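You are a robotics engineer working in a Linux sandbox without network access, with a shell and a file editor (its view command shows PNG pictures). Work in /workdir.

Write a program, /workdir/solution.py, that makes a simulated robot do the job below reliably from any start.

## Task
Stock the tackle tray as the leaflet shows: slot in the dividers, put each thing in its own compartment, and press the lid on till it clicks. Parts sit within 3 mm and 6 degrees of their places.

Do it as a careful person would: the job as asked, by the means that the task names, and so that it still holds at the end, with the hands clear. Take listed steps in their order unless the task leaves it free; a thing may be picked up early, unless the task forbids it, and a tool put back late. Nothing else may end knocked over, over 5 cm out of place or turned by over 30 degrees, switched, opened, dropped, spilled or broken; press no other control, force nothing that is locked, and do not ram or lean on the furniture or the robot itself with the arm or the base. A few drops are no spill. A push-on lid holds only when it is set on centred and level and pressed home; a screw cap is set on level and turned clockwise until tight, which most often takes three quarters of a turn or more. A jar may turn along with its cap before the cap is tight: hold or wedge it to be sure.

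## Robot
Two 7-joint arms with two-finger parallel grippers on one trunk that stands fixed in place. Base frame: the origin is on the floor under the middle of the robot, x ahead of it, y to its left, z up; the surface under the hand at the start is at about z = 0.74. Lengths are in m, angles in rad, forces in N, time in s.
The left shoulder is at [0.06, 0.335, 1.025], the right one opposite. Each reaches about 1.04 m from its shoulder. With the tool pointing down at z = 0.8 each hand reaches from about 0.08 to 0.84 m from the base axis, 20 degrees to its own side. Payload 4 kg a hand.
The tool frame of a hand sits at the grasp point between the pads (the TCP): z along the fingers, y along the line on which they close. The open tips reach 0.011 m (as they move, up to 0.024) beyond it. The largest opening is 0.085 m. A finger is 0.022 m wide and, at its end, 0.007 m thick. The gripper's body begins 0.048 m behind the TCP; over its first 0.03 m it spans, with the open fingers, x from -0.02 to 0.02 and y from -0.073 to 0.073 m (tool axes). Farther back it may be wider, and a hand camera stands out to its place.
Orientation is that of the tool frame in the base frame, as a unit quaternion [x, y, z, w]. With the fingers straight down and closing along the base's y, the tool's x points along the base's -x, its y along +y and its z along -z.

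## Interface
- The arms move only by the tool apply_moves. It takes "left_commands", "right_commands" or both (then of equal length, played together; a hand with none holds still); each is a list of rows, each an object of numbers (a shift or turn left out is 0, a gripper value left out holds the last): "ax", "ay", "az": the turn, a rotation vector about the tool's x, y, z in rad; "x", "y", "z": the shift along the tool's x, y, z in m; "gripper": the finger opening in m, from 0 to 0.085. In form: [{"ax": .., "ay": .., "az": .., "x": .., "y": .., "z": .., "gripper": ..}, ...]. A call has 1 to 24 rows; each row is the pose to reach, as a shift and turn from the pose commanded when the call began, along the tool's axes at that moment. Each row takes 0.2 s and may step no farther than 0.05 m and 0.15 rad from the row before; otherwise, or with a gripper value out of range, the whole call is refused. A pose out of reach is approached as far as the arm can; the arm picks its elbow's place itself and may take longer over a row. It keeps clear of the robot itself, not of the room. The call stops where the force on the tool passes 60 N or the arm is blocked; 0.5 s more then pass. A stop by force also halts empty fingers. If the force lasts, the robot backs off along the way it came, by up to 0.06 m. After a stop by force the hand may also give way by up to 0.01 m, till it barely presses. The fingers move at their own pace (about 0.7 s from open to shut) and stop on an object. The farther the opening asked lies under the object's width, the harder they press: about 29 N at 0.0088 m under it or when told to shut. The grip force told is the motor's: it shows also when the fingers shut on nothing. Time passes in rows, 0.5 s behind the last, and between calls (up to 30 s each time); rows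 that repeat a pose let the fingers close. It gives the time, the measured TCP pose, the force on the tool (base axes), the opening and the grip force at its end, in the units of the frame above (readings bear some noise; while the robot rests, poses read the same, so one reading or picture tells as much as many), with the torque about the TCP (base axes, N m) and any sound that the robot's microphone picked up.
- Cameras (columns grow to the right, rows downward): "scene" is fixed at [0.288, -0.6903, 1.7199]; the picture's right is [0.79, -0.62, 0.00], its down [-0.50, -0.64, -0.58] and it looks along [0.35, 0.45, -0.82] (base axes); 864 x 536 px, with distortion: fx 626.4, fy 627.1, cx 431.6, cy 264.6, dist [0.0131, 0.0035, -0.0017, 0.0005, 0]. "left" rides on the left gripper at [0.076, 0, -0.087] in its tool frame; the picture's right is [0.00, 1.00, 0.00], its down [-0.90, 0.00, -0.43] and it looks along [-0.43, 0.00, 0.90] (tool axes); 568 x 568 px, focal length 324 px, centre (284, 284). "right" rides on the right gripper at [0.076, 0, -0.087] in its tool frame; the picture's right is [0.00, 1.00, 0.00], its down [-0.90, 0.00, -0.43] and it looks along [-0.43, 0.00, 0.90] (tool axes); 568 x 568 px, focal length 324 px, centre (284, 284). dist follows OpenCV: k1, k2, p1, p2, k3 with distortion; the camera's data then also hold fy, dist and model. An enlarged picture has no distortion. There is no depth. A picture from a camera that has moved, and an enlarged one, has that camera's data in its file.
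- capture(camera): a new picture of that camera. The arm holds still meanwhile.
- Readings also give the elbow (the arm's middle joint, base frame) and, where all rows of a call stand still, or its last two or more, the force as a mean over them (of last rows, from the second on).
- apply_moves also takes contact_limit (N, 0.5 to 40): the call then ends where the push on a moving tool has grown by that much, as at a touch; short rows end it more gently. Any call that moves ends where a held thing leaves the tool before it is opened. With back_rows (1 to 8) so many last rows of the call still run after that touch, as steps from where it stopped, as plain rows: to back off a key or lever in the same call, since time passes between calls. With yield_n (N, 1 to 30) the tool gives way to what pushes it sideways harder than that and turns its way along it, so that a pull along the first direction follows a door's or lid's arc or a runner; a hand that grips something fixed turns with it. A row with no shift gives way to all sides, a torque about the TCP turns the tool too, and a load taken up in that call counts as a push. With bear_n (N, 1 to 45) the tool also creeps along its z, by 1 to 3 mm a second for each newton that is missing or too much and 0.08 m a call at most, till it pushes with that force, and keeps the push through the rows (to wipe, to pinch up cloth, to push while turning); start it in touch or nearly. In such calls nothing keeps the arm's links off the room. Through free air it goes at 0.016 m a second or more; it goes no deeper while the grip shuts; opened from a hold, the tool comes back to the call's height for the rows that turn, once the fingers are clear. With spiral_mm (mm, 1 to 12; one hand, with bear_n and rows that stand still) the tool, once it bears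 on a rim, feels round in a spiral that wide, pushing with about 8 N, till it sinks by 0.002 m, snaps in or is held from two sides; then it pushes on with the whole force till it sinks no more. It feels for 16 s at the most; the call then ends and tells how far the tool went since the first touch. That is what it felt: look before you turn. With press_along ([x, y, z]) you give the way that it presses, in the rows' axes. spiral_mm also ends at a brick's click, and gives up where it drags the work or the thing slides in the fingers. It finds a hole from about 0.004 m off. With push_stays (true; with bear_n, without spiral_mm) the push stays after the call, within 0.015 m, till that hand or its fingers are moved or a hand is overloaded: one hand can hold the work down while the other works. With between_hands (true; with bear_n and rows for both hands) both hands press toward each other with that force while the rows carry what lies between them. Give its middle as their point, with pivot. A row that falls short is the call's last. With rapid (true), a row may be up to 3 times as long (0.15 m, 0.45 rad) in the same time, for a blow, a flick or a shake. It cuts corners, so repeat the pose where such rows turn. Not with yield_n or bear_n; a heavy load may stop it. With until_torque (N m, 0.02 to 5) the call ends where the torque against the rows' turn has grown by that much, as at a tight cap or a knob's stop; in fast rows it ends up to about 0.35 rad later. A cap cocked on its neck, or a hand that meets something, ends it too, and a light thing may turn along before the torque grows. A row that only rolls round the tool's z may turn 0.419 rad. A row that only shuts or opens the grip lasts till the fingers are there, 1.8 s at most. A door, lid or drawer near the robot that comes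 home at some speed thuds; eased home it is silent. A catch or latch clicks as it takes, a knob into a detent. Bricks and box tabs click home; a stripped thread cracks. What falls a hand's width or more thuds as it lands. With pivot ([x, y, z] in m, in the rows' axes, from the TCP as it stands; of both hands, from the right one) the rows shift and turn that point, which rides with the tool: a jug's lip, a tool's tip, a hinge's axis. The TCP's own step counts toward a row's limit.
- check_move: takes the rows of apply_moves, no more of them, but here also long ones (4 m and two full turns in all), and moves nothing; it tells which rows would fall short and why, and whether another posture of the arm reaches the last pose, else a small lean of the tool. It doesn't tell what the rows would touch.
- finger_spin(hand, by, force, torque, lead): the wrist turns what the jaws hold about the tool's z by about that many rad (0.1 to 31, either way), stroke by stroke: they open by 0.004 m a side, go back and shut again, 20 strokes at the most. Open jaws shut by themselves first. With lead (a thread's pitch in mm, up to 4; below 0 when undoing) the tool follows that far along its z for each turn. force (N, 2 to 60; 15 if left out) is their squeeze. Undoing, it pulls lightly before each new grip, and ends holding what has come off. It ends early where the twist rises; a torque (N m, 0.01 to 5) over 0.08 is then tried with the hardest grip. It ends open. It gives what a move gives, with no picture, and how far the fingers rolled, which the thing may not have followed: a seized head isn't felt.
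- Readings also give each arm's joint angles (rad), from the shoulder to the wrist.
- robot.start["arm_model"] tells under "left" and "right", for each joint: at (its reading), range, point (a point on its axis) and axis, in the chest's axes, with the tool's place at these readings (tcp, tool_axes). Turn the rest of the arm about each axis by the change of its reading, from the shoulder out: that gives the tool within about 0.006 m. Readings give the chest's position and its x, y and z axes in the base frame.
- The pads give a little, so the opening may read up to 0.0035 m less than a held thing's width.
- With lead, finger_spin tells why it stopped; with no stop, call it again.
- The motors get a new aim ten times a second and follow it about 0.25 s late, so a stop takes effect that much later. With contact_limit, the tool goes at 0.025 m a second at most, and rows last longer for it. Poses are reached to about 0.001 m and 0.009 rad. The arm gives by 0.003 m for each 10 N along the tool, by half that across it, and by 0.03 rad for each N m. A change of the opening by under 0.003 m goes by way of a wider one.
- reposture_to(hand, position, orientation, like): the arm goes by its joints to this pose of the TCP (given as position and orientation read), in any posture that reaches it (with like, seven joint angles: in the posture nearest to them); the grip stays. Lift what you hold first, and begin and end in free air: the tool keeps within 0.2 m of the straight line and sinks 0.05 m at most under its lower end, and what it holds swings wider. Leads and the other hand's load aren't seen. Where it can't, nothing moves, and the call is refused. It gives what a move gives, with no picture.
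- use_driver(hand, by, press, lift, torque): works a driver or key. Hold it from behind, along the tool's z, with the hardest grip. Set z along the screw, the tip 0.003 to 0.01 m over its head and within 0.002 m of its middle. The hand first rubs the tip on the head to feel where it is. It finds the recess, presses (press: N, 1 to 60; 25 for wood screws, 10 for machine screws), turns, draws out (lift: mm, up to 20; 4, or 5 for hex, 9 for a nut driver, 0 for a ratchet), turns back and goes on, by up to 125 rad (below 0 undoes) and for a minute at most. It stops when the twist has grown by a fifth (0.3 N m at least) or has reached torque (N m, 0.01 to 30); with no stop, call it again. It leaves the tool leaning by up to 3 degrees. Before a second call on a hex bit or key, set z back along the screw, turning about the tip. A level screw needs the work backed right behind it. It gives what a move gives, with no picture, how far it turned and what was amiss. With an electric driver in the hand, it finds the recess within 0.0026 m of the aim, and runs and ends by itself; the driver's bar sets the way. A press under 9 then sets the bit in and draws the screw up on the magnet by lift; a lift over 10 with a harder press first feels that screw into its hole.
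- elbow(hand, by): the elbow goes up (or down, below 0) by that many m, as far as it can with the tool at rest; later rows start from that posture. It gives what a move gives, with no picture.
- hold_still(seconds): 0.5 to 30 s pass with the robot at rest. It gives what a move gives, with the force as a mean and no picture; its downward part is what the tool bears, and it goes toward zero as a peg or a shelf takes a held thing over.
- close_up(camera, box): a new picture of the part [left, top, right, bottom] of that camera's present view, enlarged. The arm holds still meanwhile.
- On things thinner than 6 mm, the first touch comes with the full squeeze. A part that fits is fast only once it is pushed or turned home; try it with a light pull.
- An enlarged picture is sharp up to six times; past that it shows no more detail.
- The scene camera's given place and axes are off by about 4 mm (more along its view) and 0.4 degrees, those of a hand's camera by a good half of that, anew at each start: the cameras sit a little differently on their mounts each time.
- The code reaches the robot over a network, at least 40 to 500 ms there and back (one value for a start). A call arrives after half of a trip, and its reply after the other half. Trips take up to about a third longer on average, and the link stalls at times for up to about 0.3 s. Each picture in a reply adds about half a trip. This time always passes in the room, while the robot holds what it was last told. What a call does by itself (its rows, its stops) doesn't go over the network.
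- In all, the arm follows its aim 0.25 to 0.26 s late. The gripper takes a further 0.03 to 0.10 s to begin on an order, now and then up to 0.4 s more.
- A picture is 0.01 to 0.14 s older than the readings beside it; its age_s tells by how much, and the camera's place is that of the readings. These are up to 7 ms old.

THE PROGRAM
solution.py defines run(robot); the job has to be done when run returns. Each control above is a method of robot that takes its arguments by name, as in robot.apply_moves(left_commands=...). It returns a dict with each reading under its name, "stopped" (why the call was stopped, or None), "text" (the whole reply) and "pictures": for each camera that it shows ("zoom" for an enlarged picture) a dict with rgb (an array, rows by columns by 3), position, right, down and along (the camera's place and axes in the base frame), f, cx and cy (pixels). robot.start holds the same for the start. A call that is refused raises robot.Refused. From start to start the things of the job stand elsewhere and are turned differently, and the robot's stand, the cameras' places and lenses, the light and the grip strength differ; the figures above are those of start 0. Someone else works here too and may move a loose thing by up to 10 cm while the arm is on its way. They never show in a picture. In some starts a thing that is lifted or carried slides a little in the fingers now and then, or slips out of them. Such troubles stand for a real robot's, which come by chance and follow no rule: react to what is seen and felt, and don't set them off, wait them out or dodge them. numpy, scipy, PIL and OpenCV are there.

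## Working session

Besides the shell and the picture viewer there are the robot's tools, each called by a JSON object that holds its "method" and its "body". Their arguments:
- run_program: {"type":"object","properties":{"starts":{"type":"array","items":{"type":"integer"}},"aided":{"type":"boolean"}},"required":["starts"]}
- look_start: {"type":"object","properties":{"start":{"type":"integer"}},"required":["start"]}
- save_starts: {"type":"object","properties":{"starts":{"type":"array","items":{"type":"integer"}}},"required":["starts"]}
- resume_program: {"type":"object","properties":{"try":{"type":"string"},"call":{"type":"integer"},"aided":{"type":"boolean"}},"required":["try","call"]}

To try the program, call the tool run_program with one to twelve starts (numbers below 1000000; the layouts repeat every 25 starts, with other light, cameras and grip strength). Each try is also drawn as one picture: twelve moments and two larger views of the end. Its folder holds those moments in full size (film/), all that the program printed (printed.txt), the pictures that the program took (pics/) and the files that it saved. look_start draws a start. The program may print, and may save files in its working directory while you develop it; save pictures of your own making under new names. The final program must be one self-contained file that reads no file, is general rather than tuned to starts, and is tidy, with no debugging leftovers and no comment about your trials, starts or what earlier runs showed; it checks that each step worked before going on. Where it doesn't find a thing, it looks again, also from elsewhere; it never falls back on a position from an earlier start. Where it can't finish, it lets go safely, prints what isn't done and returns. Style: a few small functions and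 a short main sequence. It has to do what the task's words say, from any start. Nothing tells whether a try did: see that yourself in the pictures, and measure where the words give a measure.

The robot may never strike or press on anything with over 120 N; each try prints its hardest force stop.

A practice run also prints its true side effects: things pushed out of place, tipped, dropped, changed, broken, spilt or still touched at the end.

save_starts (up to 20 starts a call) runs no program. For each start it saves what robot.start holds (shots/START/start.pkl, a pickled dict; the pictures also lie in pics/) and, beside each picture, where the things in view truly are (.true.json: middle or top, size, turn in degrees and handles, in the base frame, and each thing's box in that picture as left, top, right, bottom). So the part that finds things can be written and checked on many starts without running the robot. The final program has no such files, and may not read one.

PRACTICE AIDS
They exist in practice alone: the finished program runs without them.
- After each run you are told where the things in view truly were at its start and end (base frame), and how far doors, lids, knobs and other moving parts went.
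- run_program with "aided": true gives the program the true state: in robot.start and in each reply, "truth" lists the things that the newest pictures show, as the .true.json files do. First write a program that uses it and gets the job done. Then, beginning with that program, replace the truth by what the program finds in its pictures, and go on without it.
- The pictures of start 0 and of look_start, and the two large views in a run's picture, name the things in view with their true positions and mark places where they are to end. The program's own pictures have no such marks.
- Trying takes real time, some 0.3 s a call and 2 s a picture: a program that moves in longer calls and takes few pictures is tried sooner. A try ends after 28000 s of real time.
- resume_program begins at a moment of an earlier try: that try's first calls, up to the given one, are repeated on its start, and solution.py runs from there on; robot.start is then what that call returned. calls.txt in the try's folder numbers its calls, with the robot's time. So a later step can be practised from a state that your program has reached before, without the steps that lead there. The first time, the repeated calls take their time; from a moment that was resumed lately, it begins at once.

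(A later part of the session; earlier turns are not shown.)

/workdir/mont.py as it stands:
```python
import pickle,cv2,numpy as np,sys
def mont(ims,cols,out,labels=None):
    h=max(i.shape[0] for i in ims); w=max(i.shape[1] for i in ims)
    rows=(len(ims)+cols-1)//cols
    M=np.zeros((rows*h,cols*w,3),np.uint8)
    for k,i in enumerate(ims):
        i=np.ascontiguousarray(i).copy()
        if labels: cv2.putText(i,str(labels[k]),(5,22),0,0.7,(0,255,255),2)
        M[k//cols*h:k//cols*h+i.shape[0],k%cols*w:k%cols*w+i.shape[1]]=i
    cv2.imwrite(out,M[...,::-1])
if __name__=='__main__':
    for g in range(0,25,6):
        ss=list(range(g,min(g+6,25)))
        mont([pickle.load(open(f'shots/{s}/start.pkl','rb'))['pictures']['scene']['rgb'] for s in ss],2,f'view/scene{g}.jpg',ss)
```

View /workdir/view/scene0.jpg

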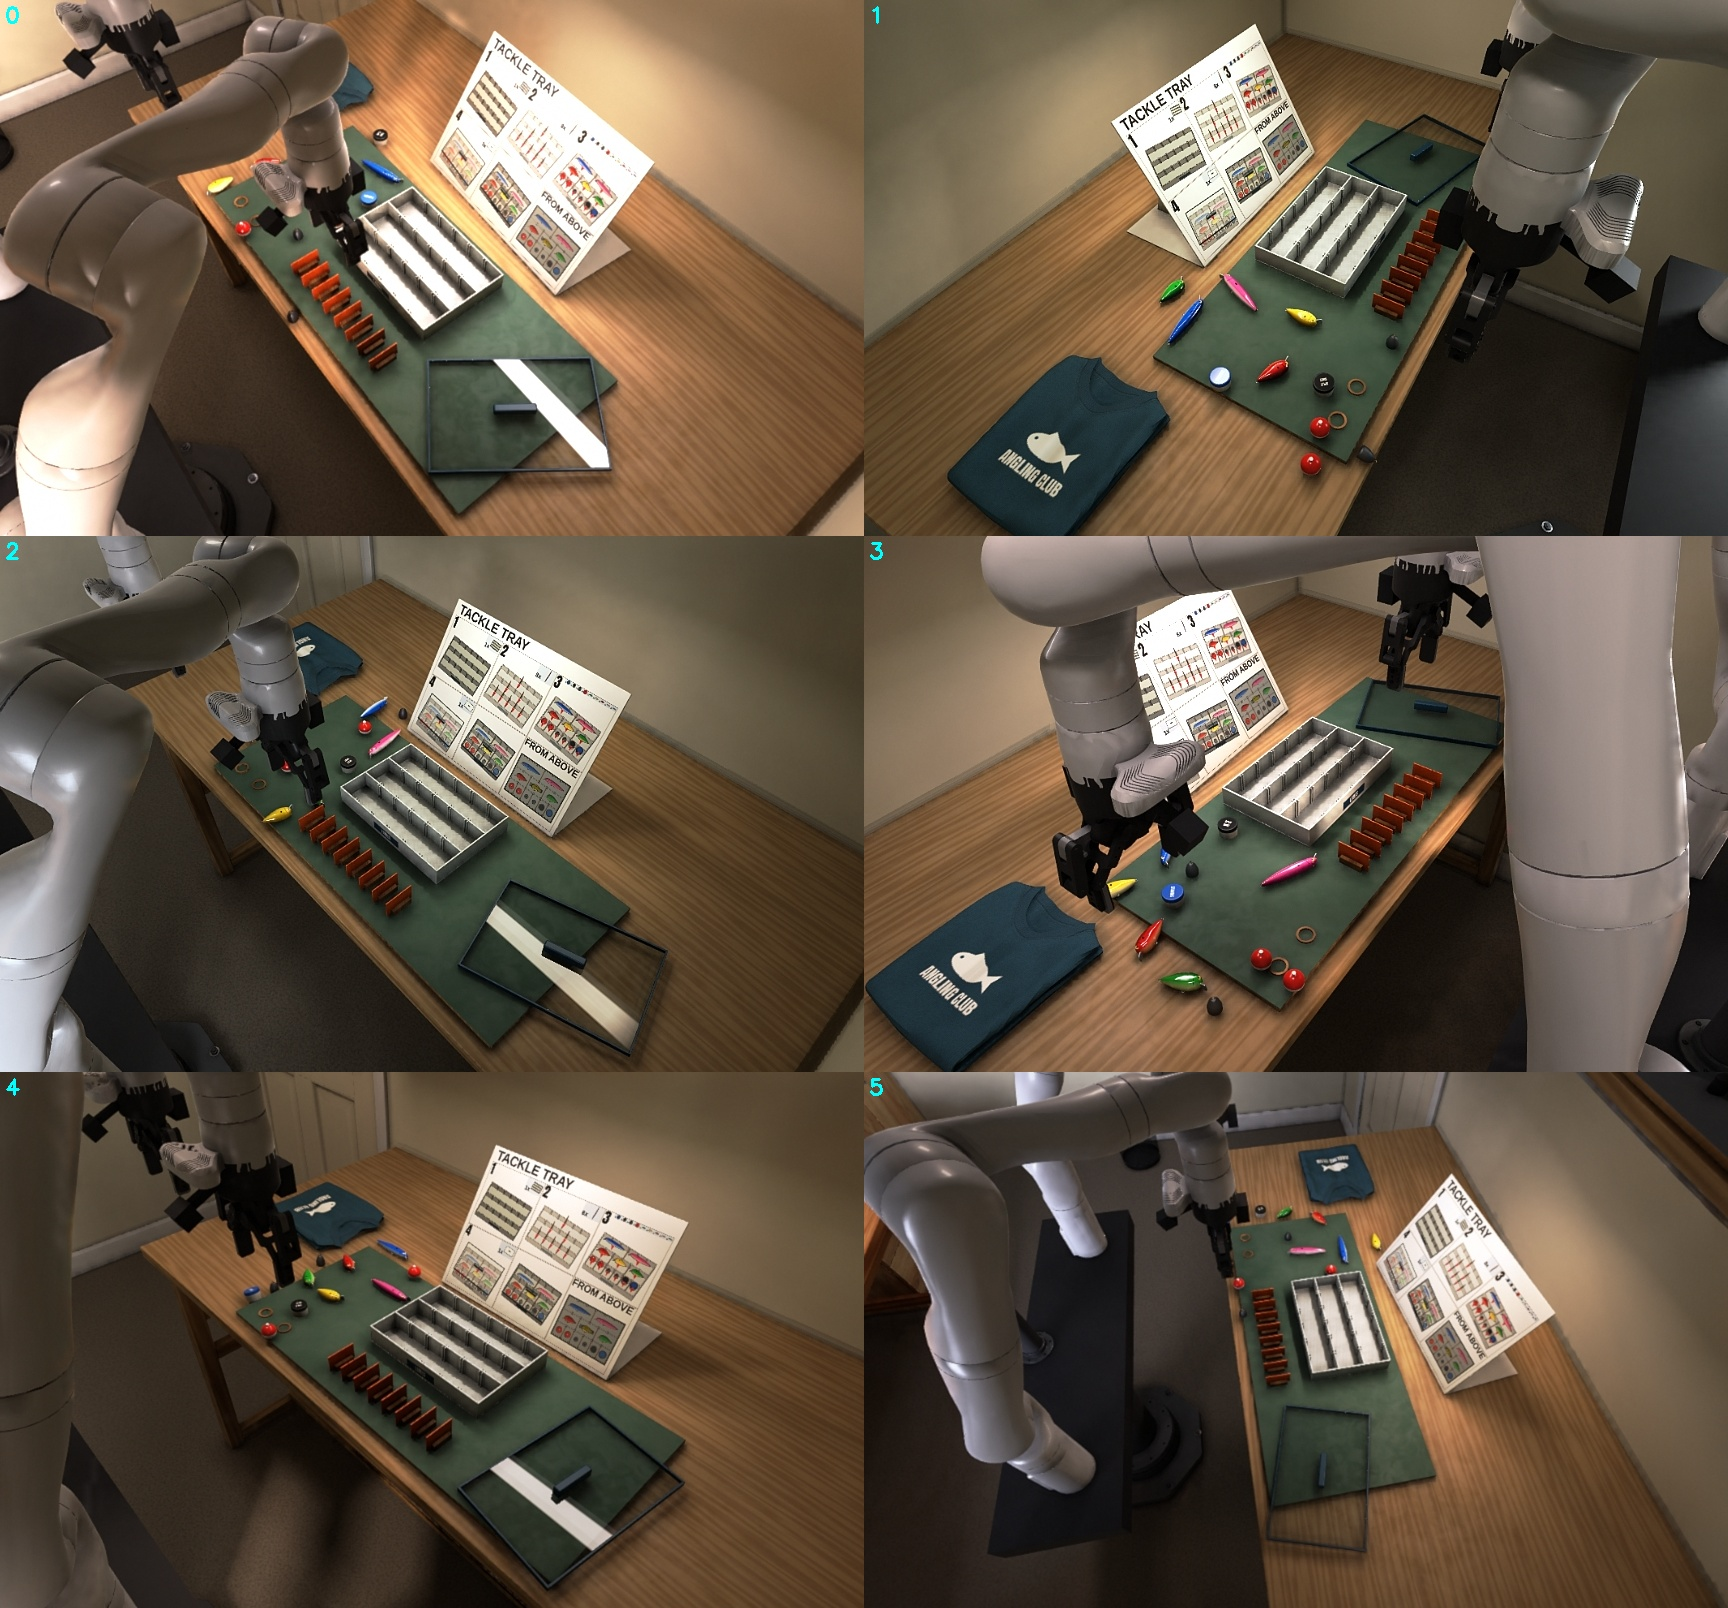

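View /workdir/view/scene6.jpg

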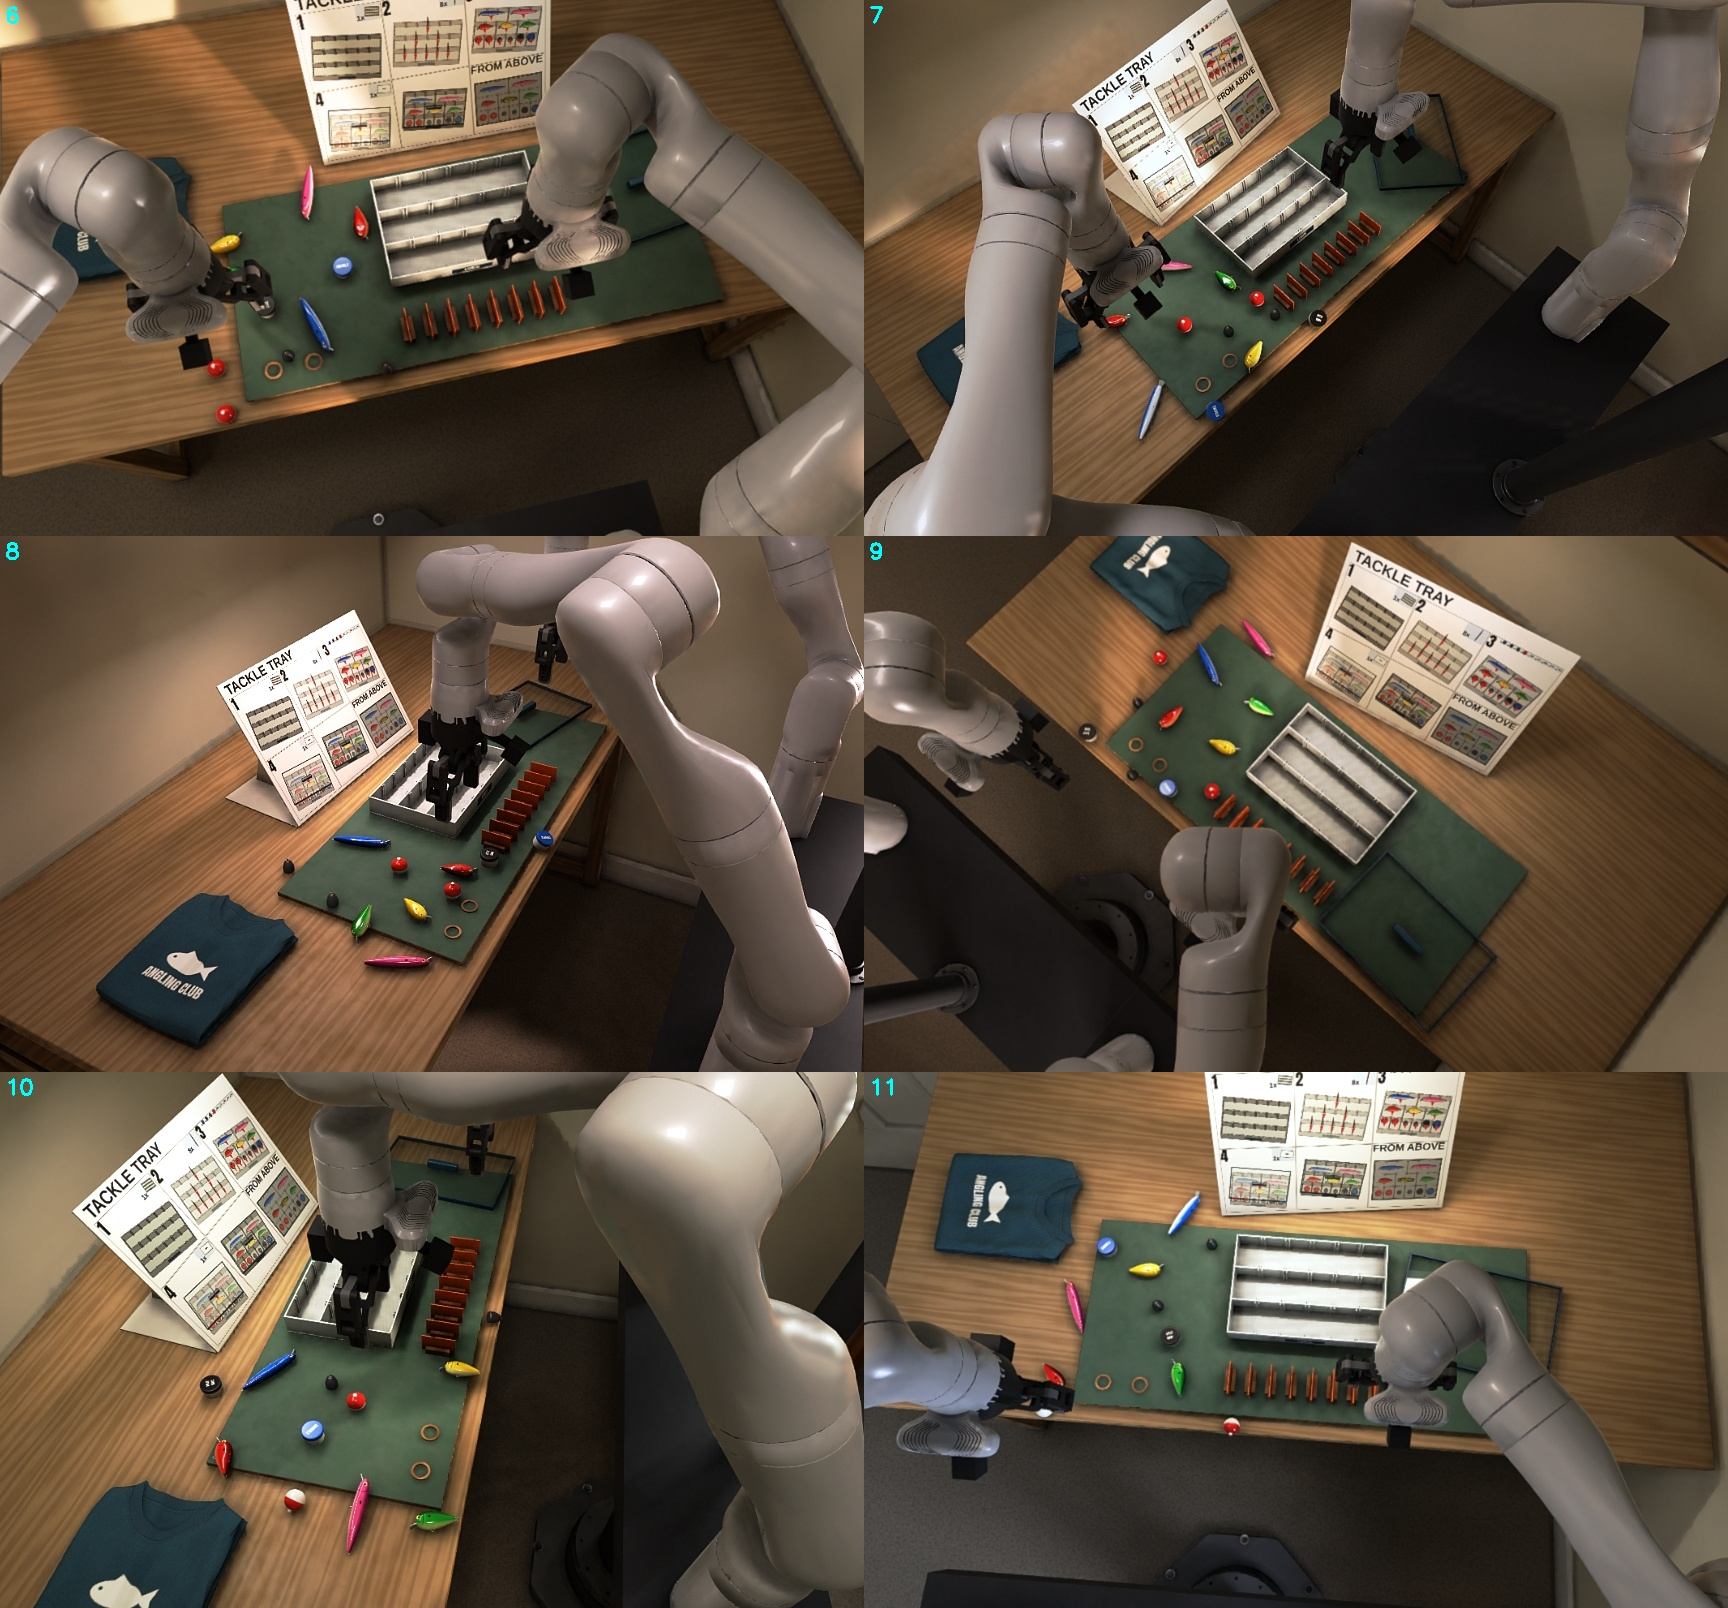

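View /workdir/view/scene12.jpg

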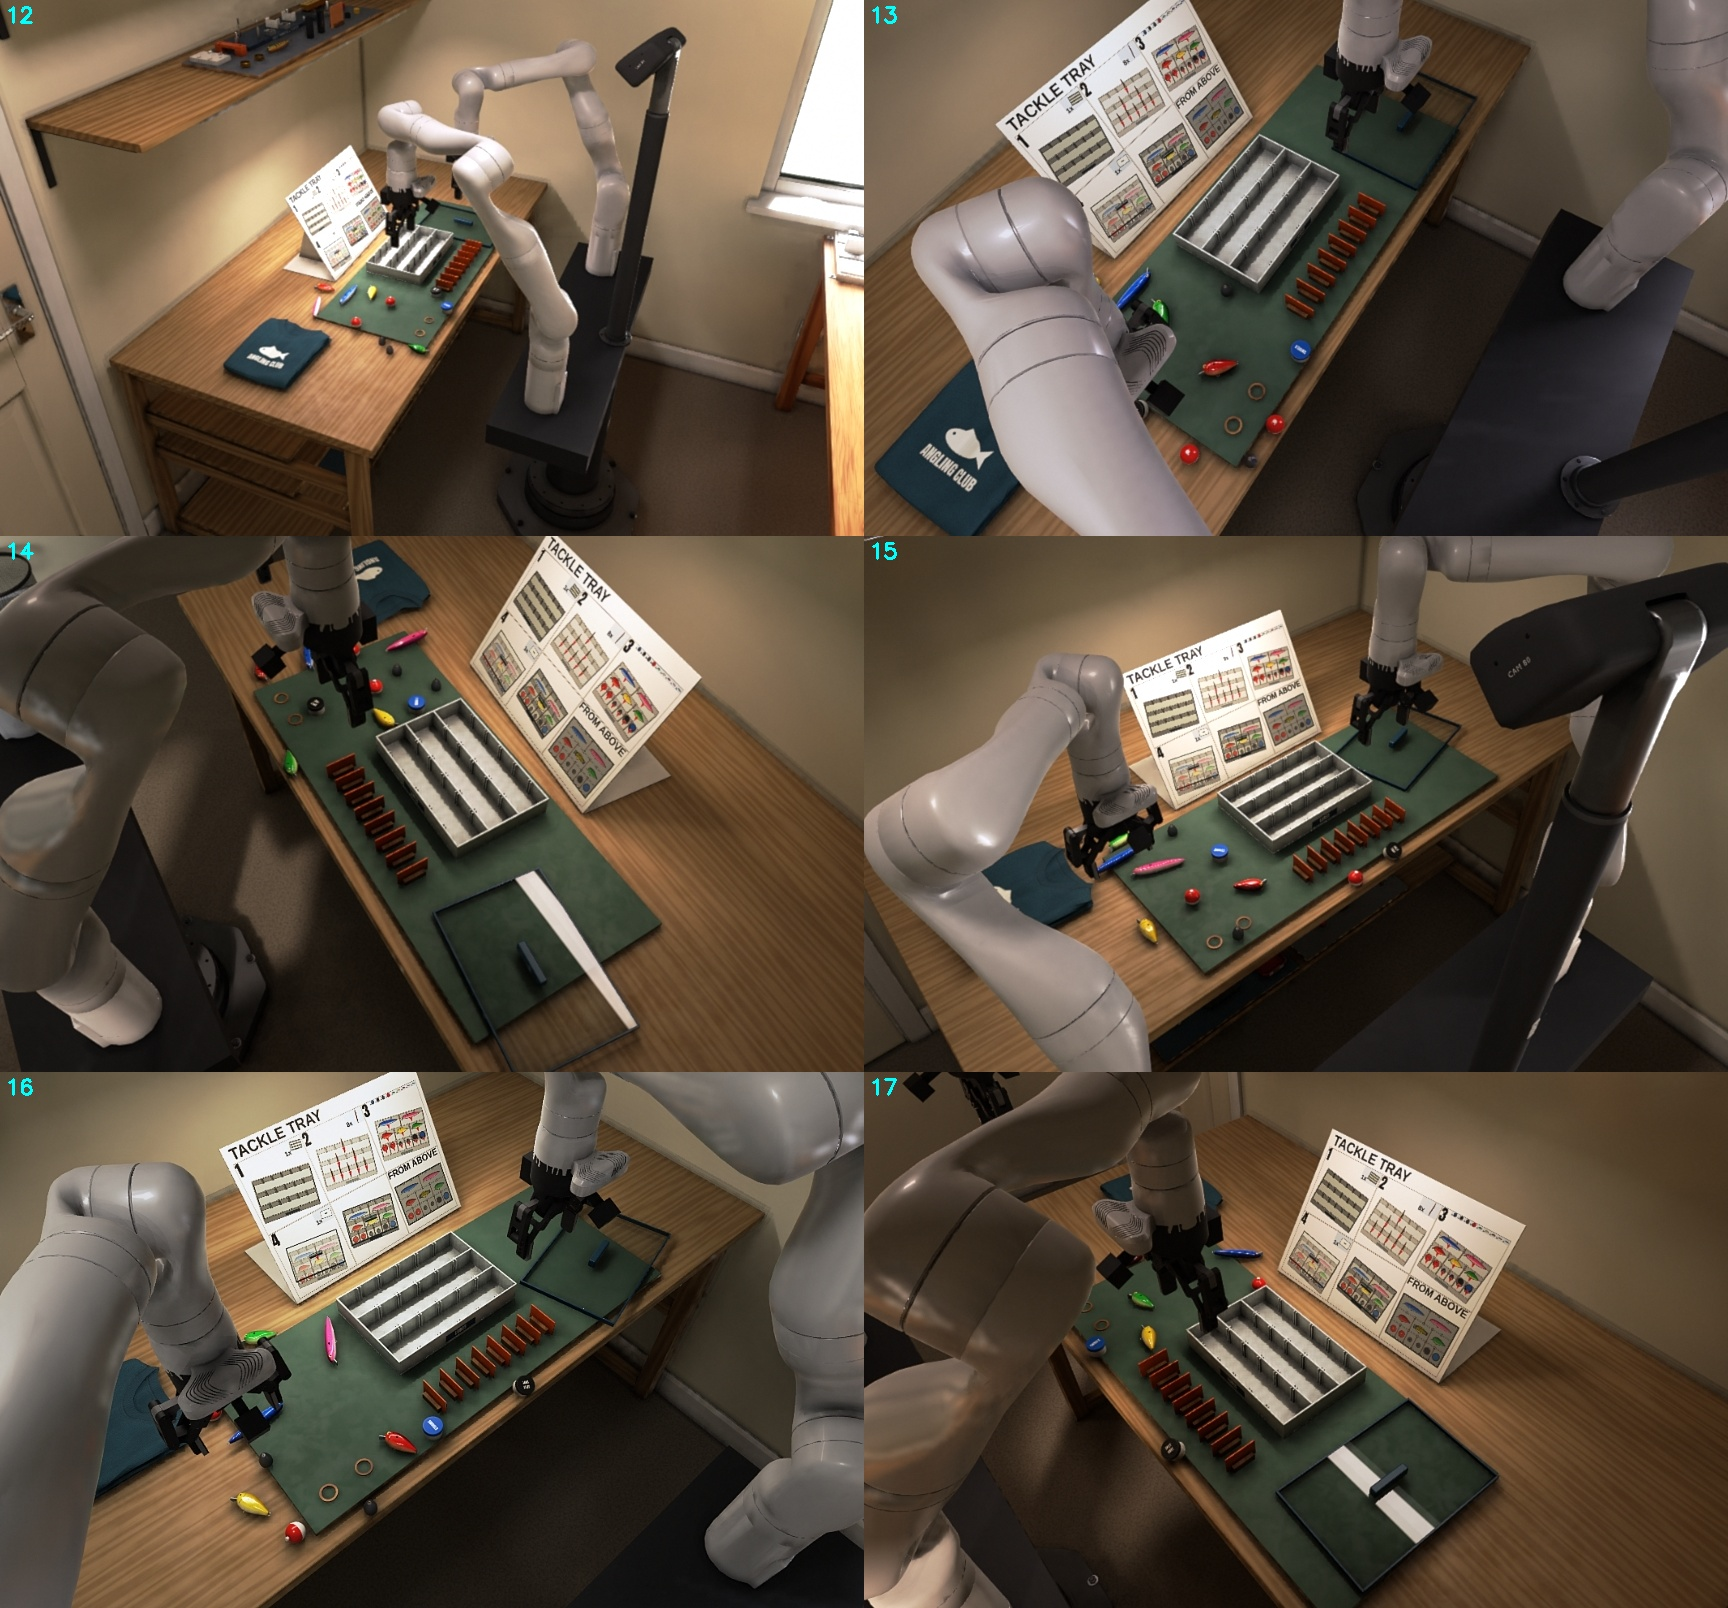

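View /workdir/view/scene18.jpg

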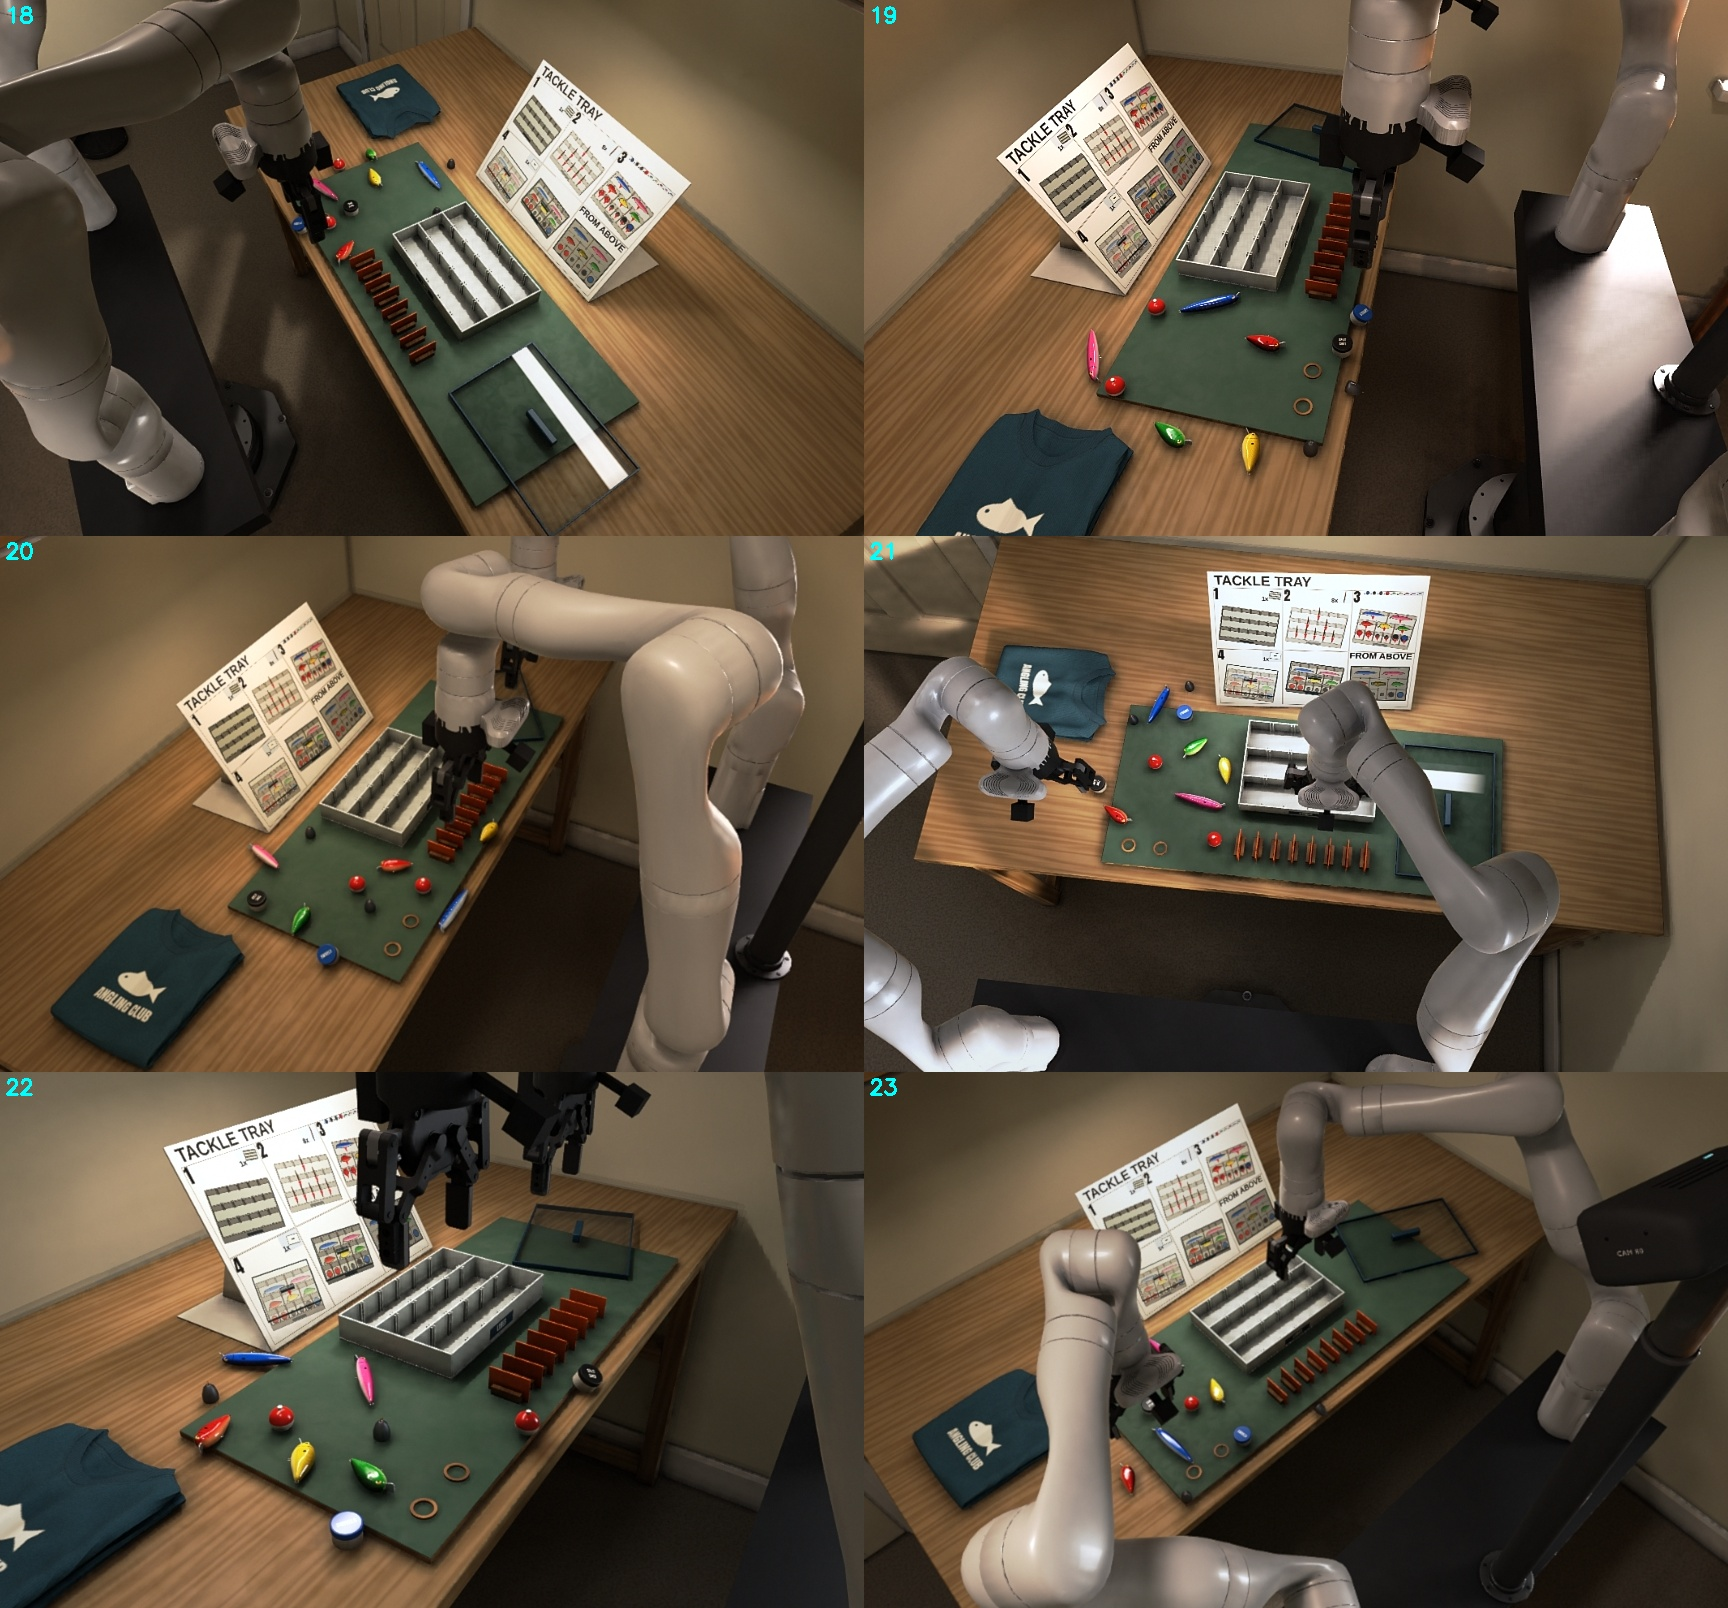

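```bash
cd /workdir; cat > solution.py <<'E'
import numpy as np, pickle
def run(robot):
    r=robot.close_up(camera='scene',box=[240,15,470,270])
    print(r['text']); print({k:(v.shape if k=='rgb' else v) for k,v in r['pictures']['zoom'].items()})
    for box in ([385,95,465,185],[325,70,400,150],[355,35,440,120],[300,170,390,265],[350,135,420,215],[395,160,550,305],[495,260,565,330],[475,105,625,215]):
        r=robot.close_up(camera='scene',box=box)
        print({k:(v.shape if k=='rgb' else v) for k,v in r['pictures']['zoom'].items()}, r['t'] if 't' in r else None)
E
```

```text
(no output)
```

{"method": "run_program", "body": {"starts": [1], "aided": true}}

```text
start 1: the program ran to its end; ended at 1 s after 9 calls; force stops 0; side effects: none; picture: runs/004_start1/film.png
truly, at the start (base frame, m): divider middle [0.57, -0.054, 0.767], turned 0.0 degrees; divider middle [0.57, -0.09, 0.767], turned 0.0 degrees; divider middle [0.57, -0.126, 0.767], turned 0.0 degrees; divider middle [0.57, -0.162, 0.767], turned 0.0 degrees; divider middle [0.57, -0.198, 0.767], turned 0.0 degrees; divider middle [0.57, -0.234, 0.767], turned 0.0 degrees; divider middle [0.57, -0.27, 0.767], turned 0.0 degrees; divider middle [0.57, -0.306, 0.767], turned 0.0 degrees; blue minnow lure middle [0.852, 0.137, 0.758], turned 94.0 degrees; pink minnow lure middle [0.812, 0.041, 0.758], turned 157.0 degrees; red crankbait middle [0.671, 0.149, 0.759], turned 65.0 degrees; yellow crankbait middle [0.685, 0.035, 0.759], turned 0.0 degrees; green crankbait middle [0.919, 0.092, 0.749], turned 84.0 degrees; round bobber middle [0.564, 0.199, 0.766], turned -153.0 degrees; round bobber middle [0.551, 0.249, 0.756], turned 178.0 degrees; bell sinker middle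 [0.535, 0.004, 0.762], turned 165.0 degrees
truly, at the end (base frame, m): divider middle [0.57, -0.054, 0.767], turned 0.0 degrees; divider middle [0.57, -0.09, 0.767], turned 0.0 degrees; divider middle [0.57, -0.126, 0.767], turned 0.0 degrees; divider middle [0.57, -0.162, 0.767], turned 0.0 degrees; divider middle [0.57, -0.198, 0.767], turned 0.0 degrees; divider middle [0.57, -0.234, 0.767], turned 0.0 degrees; divider middle [0.57, -0.27, 0.767], turned 0.0 degrees; divider middle [0.57, -0.306, 0.767], turned 0.0 degrees; blue minnow lure middle [0.852, 0.137, 0.758], turned 94.0 degrees; pink minnow lure middle [0.812, 0.041, 0.758], turned 157.0 degrees; red crankbait middle [0.671, 0.149, 0.759], turned 65.0 degrees; yellow crankbait middle [0.685, 0.035, 0.759], turned 0.0 degrees; green crankbait middle [0.919, 0.092, 0.749], turned 84.0 degrees; round bobber middle [0.564, 0.199, 0.766], turned -153.0 degrees; round bobber middle [0.551, 0.249, 0.756], turned 178.0 degrees; bell sinker middle [0.535, 0.004, 0.762], turned 165.0 degrees
2.12 times; it has an f, cx and cy of its own
{'position': array([0.4055, 0.5489, 1.5105]), 'right': array([-0.8643, -0.5029,  0.    ]), 'down': array([-0.3664,  0.6298, -0.6849]), 'along': array([ 0.3445, -0.592 , -0.7286]), 'f': 1196.9, 'cx': 594.1, 'cy': 525.8, 'age_s': 0.112, 'rgb': (538, 864, 3)}
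{'position': array([0.4055, 0.5489, 1.5105]), 'right': array([-0.8643, -0.5029,  0.    ]), 'down': array([-0.3664,  0.6298, -0.6849]), 'along': array([ 0.3445, -0.592 , -0.7286]), 'f': 3387.3, 'cx': 471.7, 'cy': 1013.9, 'age_s': 0.098, 'rgb': (538, 864, 3)} None
{'position': array([0.4055, 0.5489, 1.5105]), 'right': array([-0.8643, -0.5029,  0.    ]), 'down': array([-0.3664,  0.6298, -0.6849]), 'along': array([ 0.3445, -0.592 , -0.7286]), 'f': 3814.6, 'cx': 898.4, 'cy': 1309.2, 'age_s': 0.085, 'rgb': (538, 864, 3)} None
{'position': array([0.4055, 0.5489, 1.5105]), 'right': array([-0.8643, -0.5029,  0.    ]), 'down': array([-0.3664,  0.6298, -0.6849]), 'along': array([ 0.3445, -0.592 , -0.7286]), 'f': 3602.1, 'cx': 649.3, 'cy': 1457.3, 'age_s': 0.071, 'rgb': (538, 864, 3)} None
{'position': array([0.4055, 0.5489, 1.5105]), 'right': array([-0.8643, -0.5029,  0.    ]), 'down': array([-0.3664,  0.6298, -0.6849]), 'along': array([ 0.3445, -0.592 , -0.7286]), 'f': 3199.4, 'cx': 922.7, 'cy': 534.8, 'age_s': 0.125, 'rgb': (538, 864, 3)} None
{'position': array([0.4055, 0.5489, 1.5105]), 'right': array([-0.8643, -0.5029,  0.    ]), 'down': array([-0.3664,  0.6298, -0.6849]), 'along': array([ 0.3445, -0.592 , -0.7286]), 'f': 3806.9, 'cx': 746.0, 'cy': 871.5, 'age_s': 0.111, 'rgb': (538, 864, 3)} None
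{'position': array([0.4055, 0.5489, 1.5105]), 'right': array([-0.8643, -0.5029,  0.    ]), 'down': array([-0.3664,  0.6298, -0.6849]), 'along': array([ 0.3445, -0.592 , -0.7286]), 'f': 2097.2, 'cx': 280.1, 'cy': 387.5, 'age_s': 0.108, 'rgb': (538, 864, 3)} None
{'position': array([0.4055, 0.5489, 1.5105]), 'right': array([-0.8643, -0.5029,  0.    ]), 'down': array([-0.3664,  0.6298, -0.6849]), 'along': array([ 0.3445, -0.592 , -0.7286]), 'f': 4340.0, 'cx': -324.1, 'cy': 35.3, 'age_s': 0.094, 'rgb': (538, 864, 3)} None
{'position': array([0.4055, 0.5489, 1.5105]), 'right': array([-0.8643, -0.5029,  0.    ]), 'down': array([-0.3664,  0.6298, -0.6849]), 'along': array([ 0.3445, -0.592 , -0.7286]), 'f': 2765.3, 'cx': -146.7, 'cy': 778.9, 'age_s': 0.091, 'rgb': (538, 864, 3)} None
```

```bash
cd /workdir; ls -R runs/004_start1 | head -60; python3 -c "
from mont import *
import glob
fs=sorted(glob.glob('runs/004_start1/pics/*zoom*.png'));print(fs)
ims=[cv2.imread(f)[...,::-1] for f in fs]
mont(ims[1:5],2,'view/a.jpg');mont(ims[5:9],2,'view/b.jpg')"
```

```text
runs/004_start1:
calls.txt
film
film.png
pics
printed.txt
solution.py

runs/004_start1/film:
00_0s.png
01_0s.png
02_0s.png
03_0s.png
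04_0s.png
05_0s.png
06_1s.png
07_1s.png
08_1s.png
09_1s.png
10_1s.png
11_1s.png

runs/004_start1/pics:
000_left.json
000_left.png
000_right.json
000_right.png
000_scene.json
000_scene.png
001_zoom.json
001_zoom.png
002_zoom.json
002_zoom.png
003_zoom.json
003_zoom.png
004_zoom.json
004_zoom.png
005_zoom.json
005_zoom.png
006_zoom.json
006_zoom.png
007_zoom.json
007_zoom.png
008_zoom.json
008_zoom.png
009_zoom.json
009_zoom.png
['runs/004_start1/pics/001_zoom.png', 'runs/004_start1/pics/002_zoom.png', 'runs/004_start1/pics/003_zoom.png', 'runs/004_start1/pics/004_zoom.png', 'runs/004_start1/pics/005_zoom.png', 'runs/004_start1/pics/006_zoom.png', 'runs/004_start1/pics/007_zoom.png', 'runs/004_start1/pics/008_zoom.png', 'runs/004_start1/pics/009_zoom.png']
```

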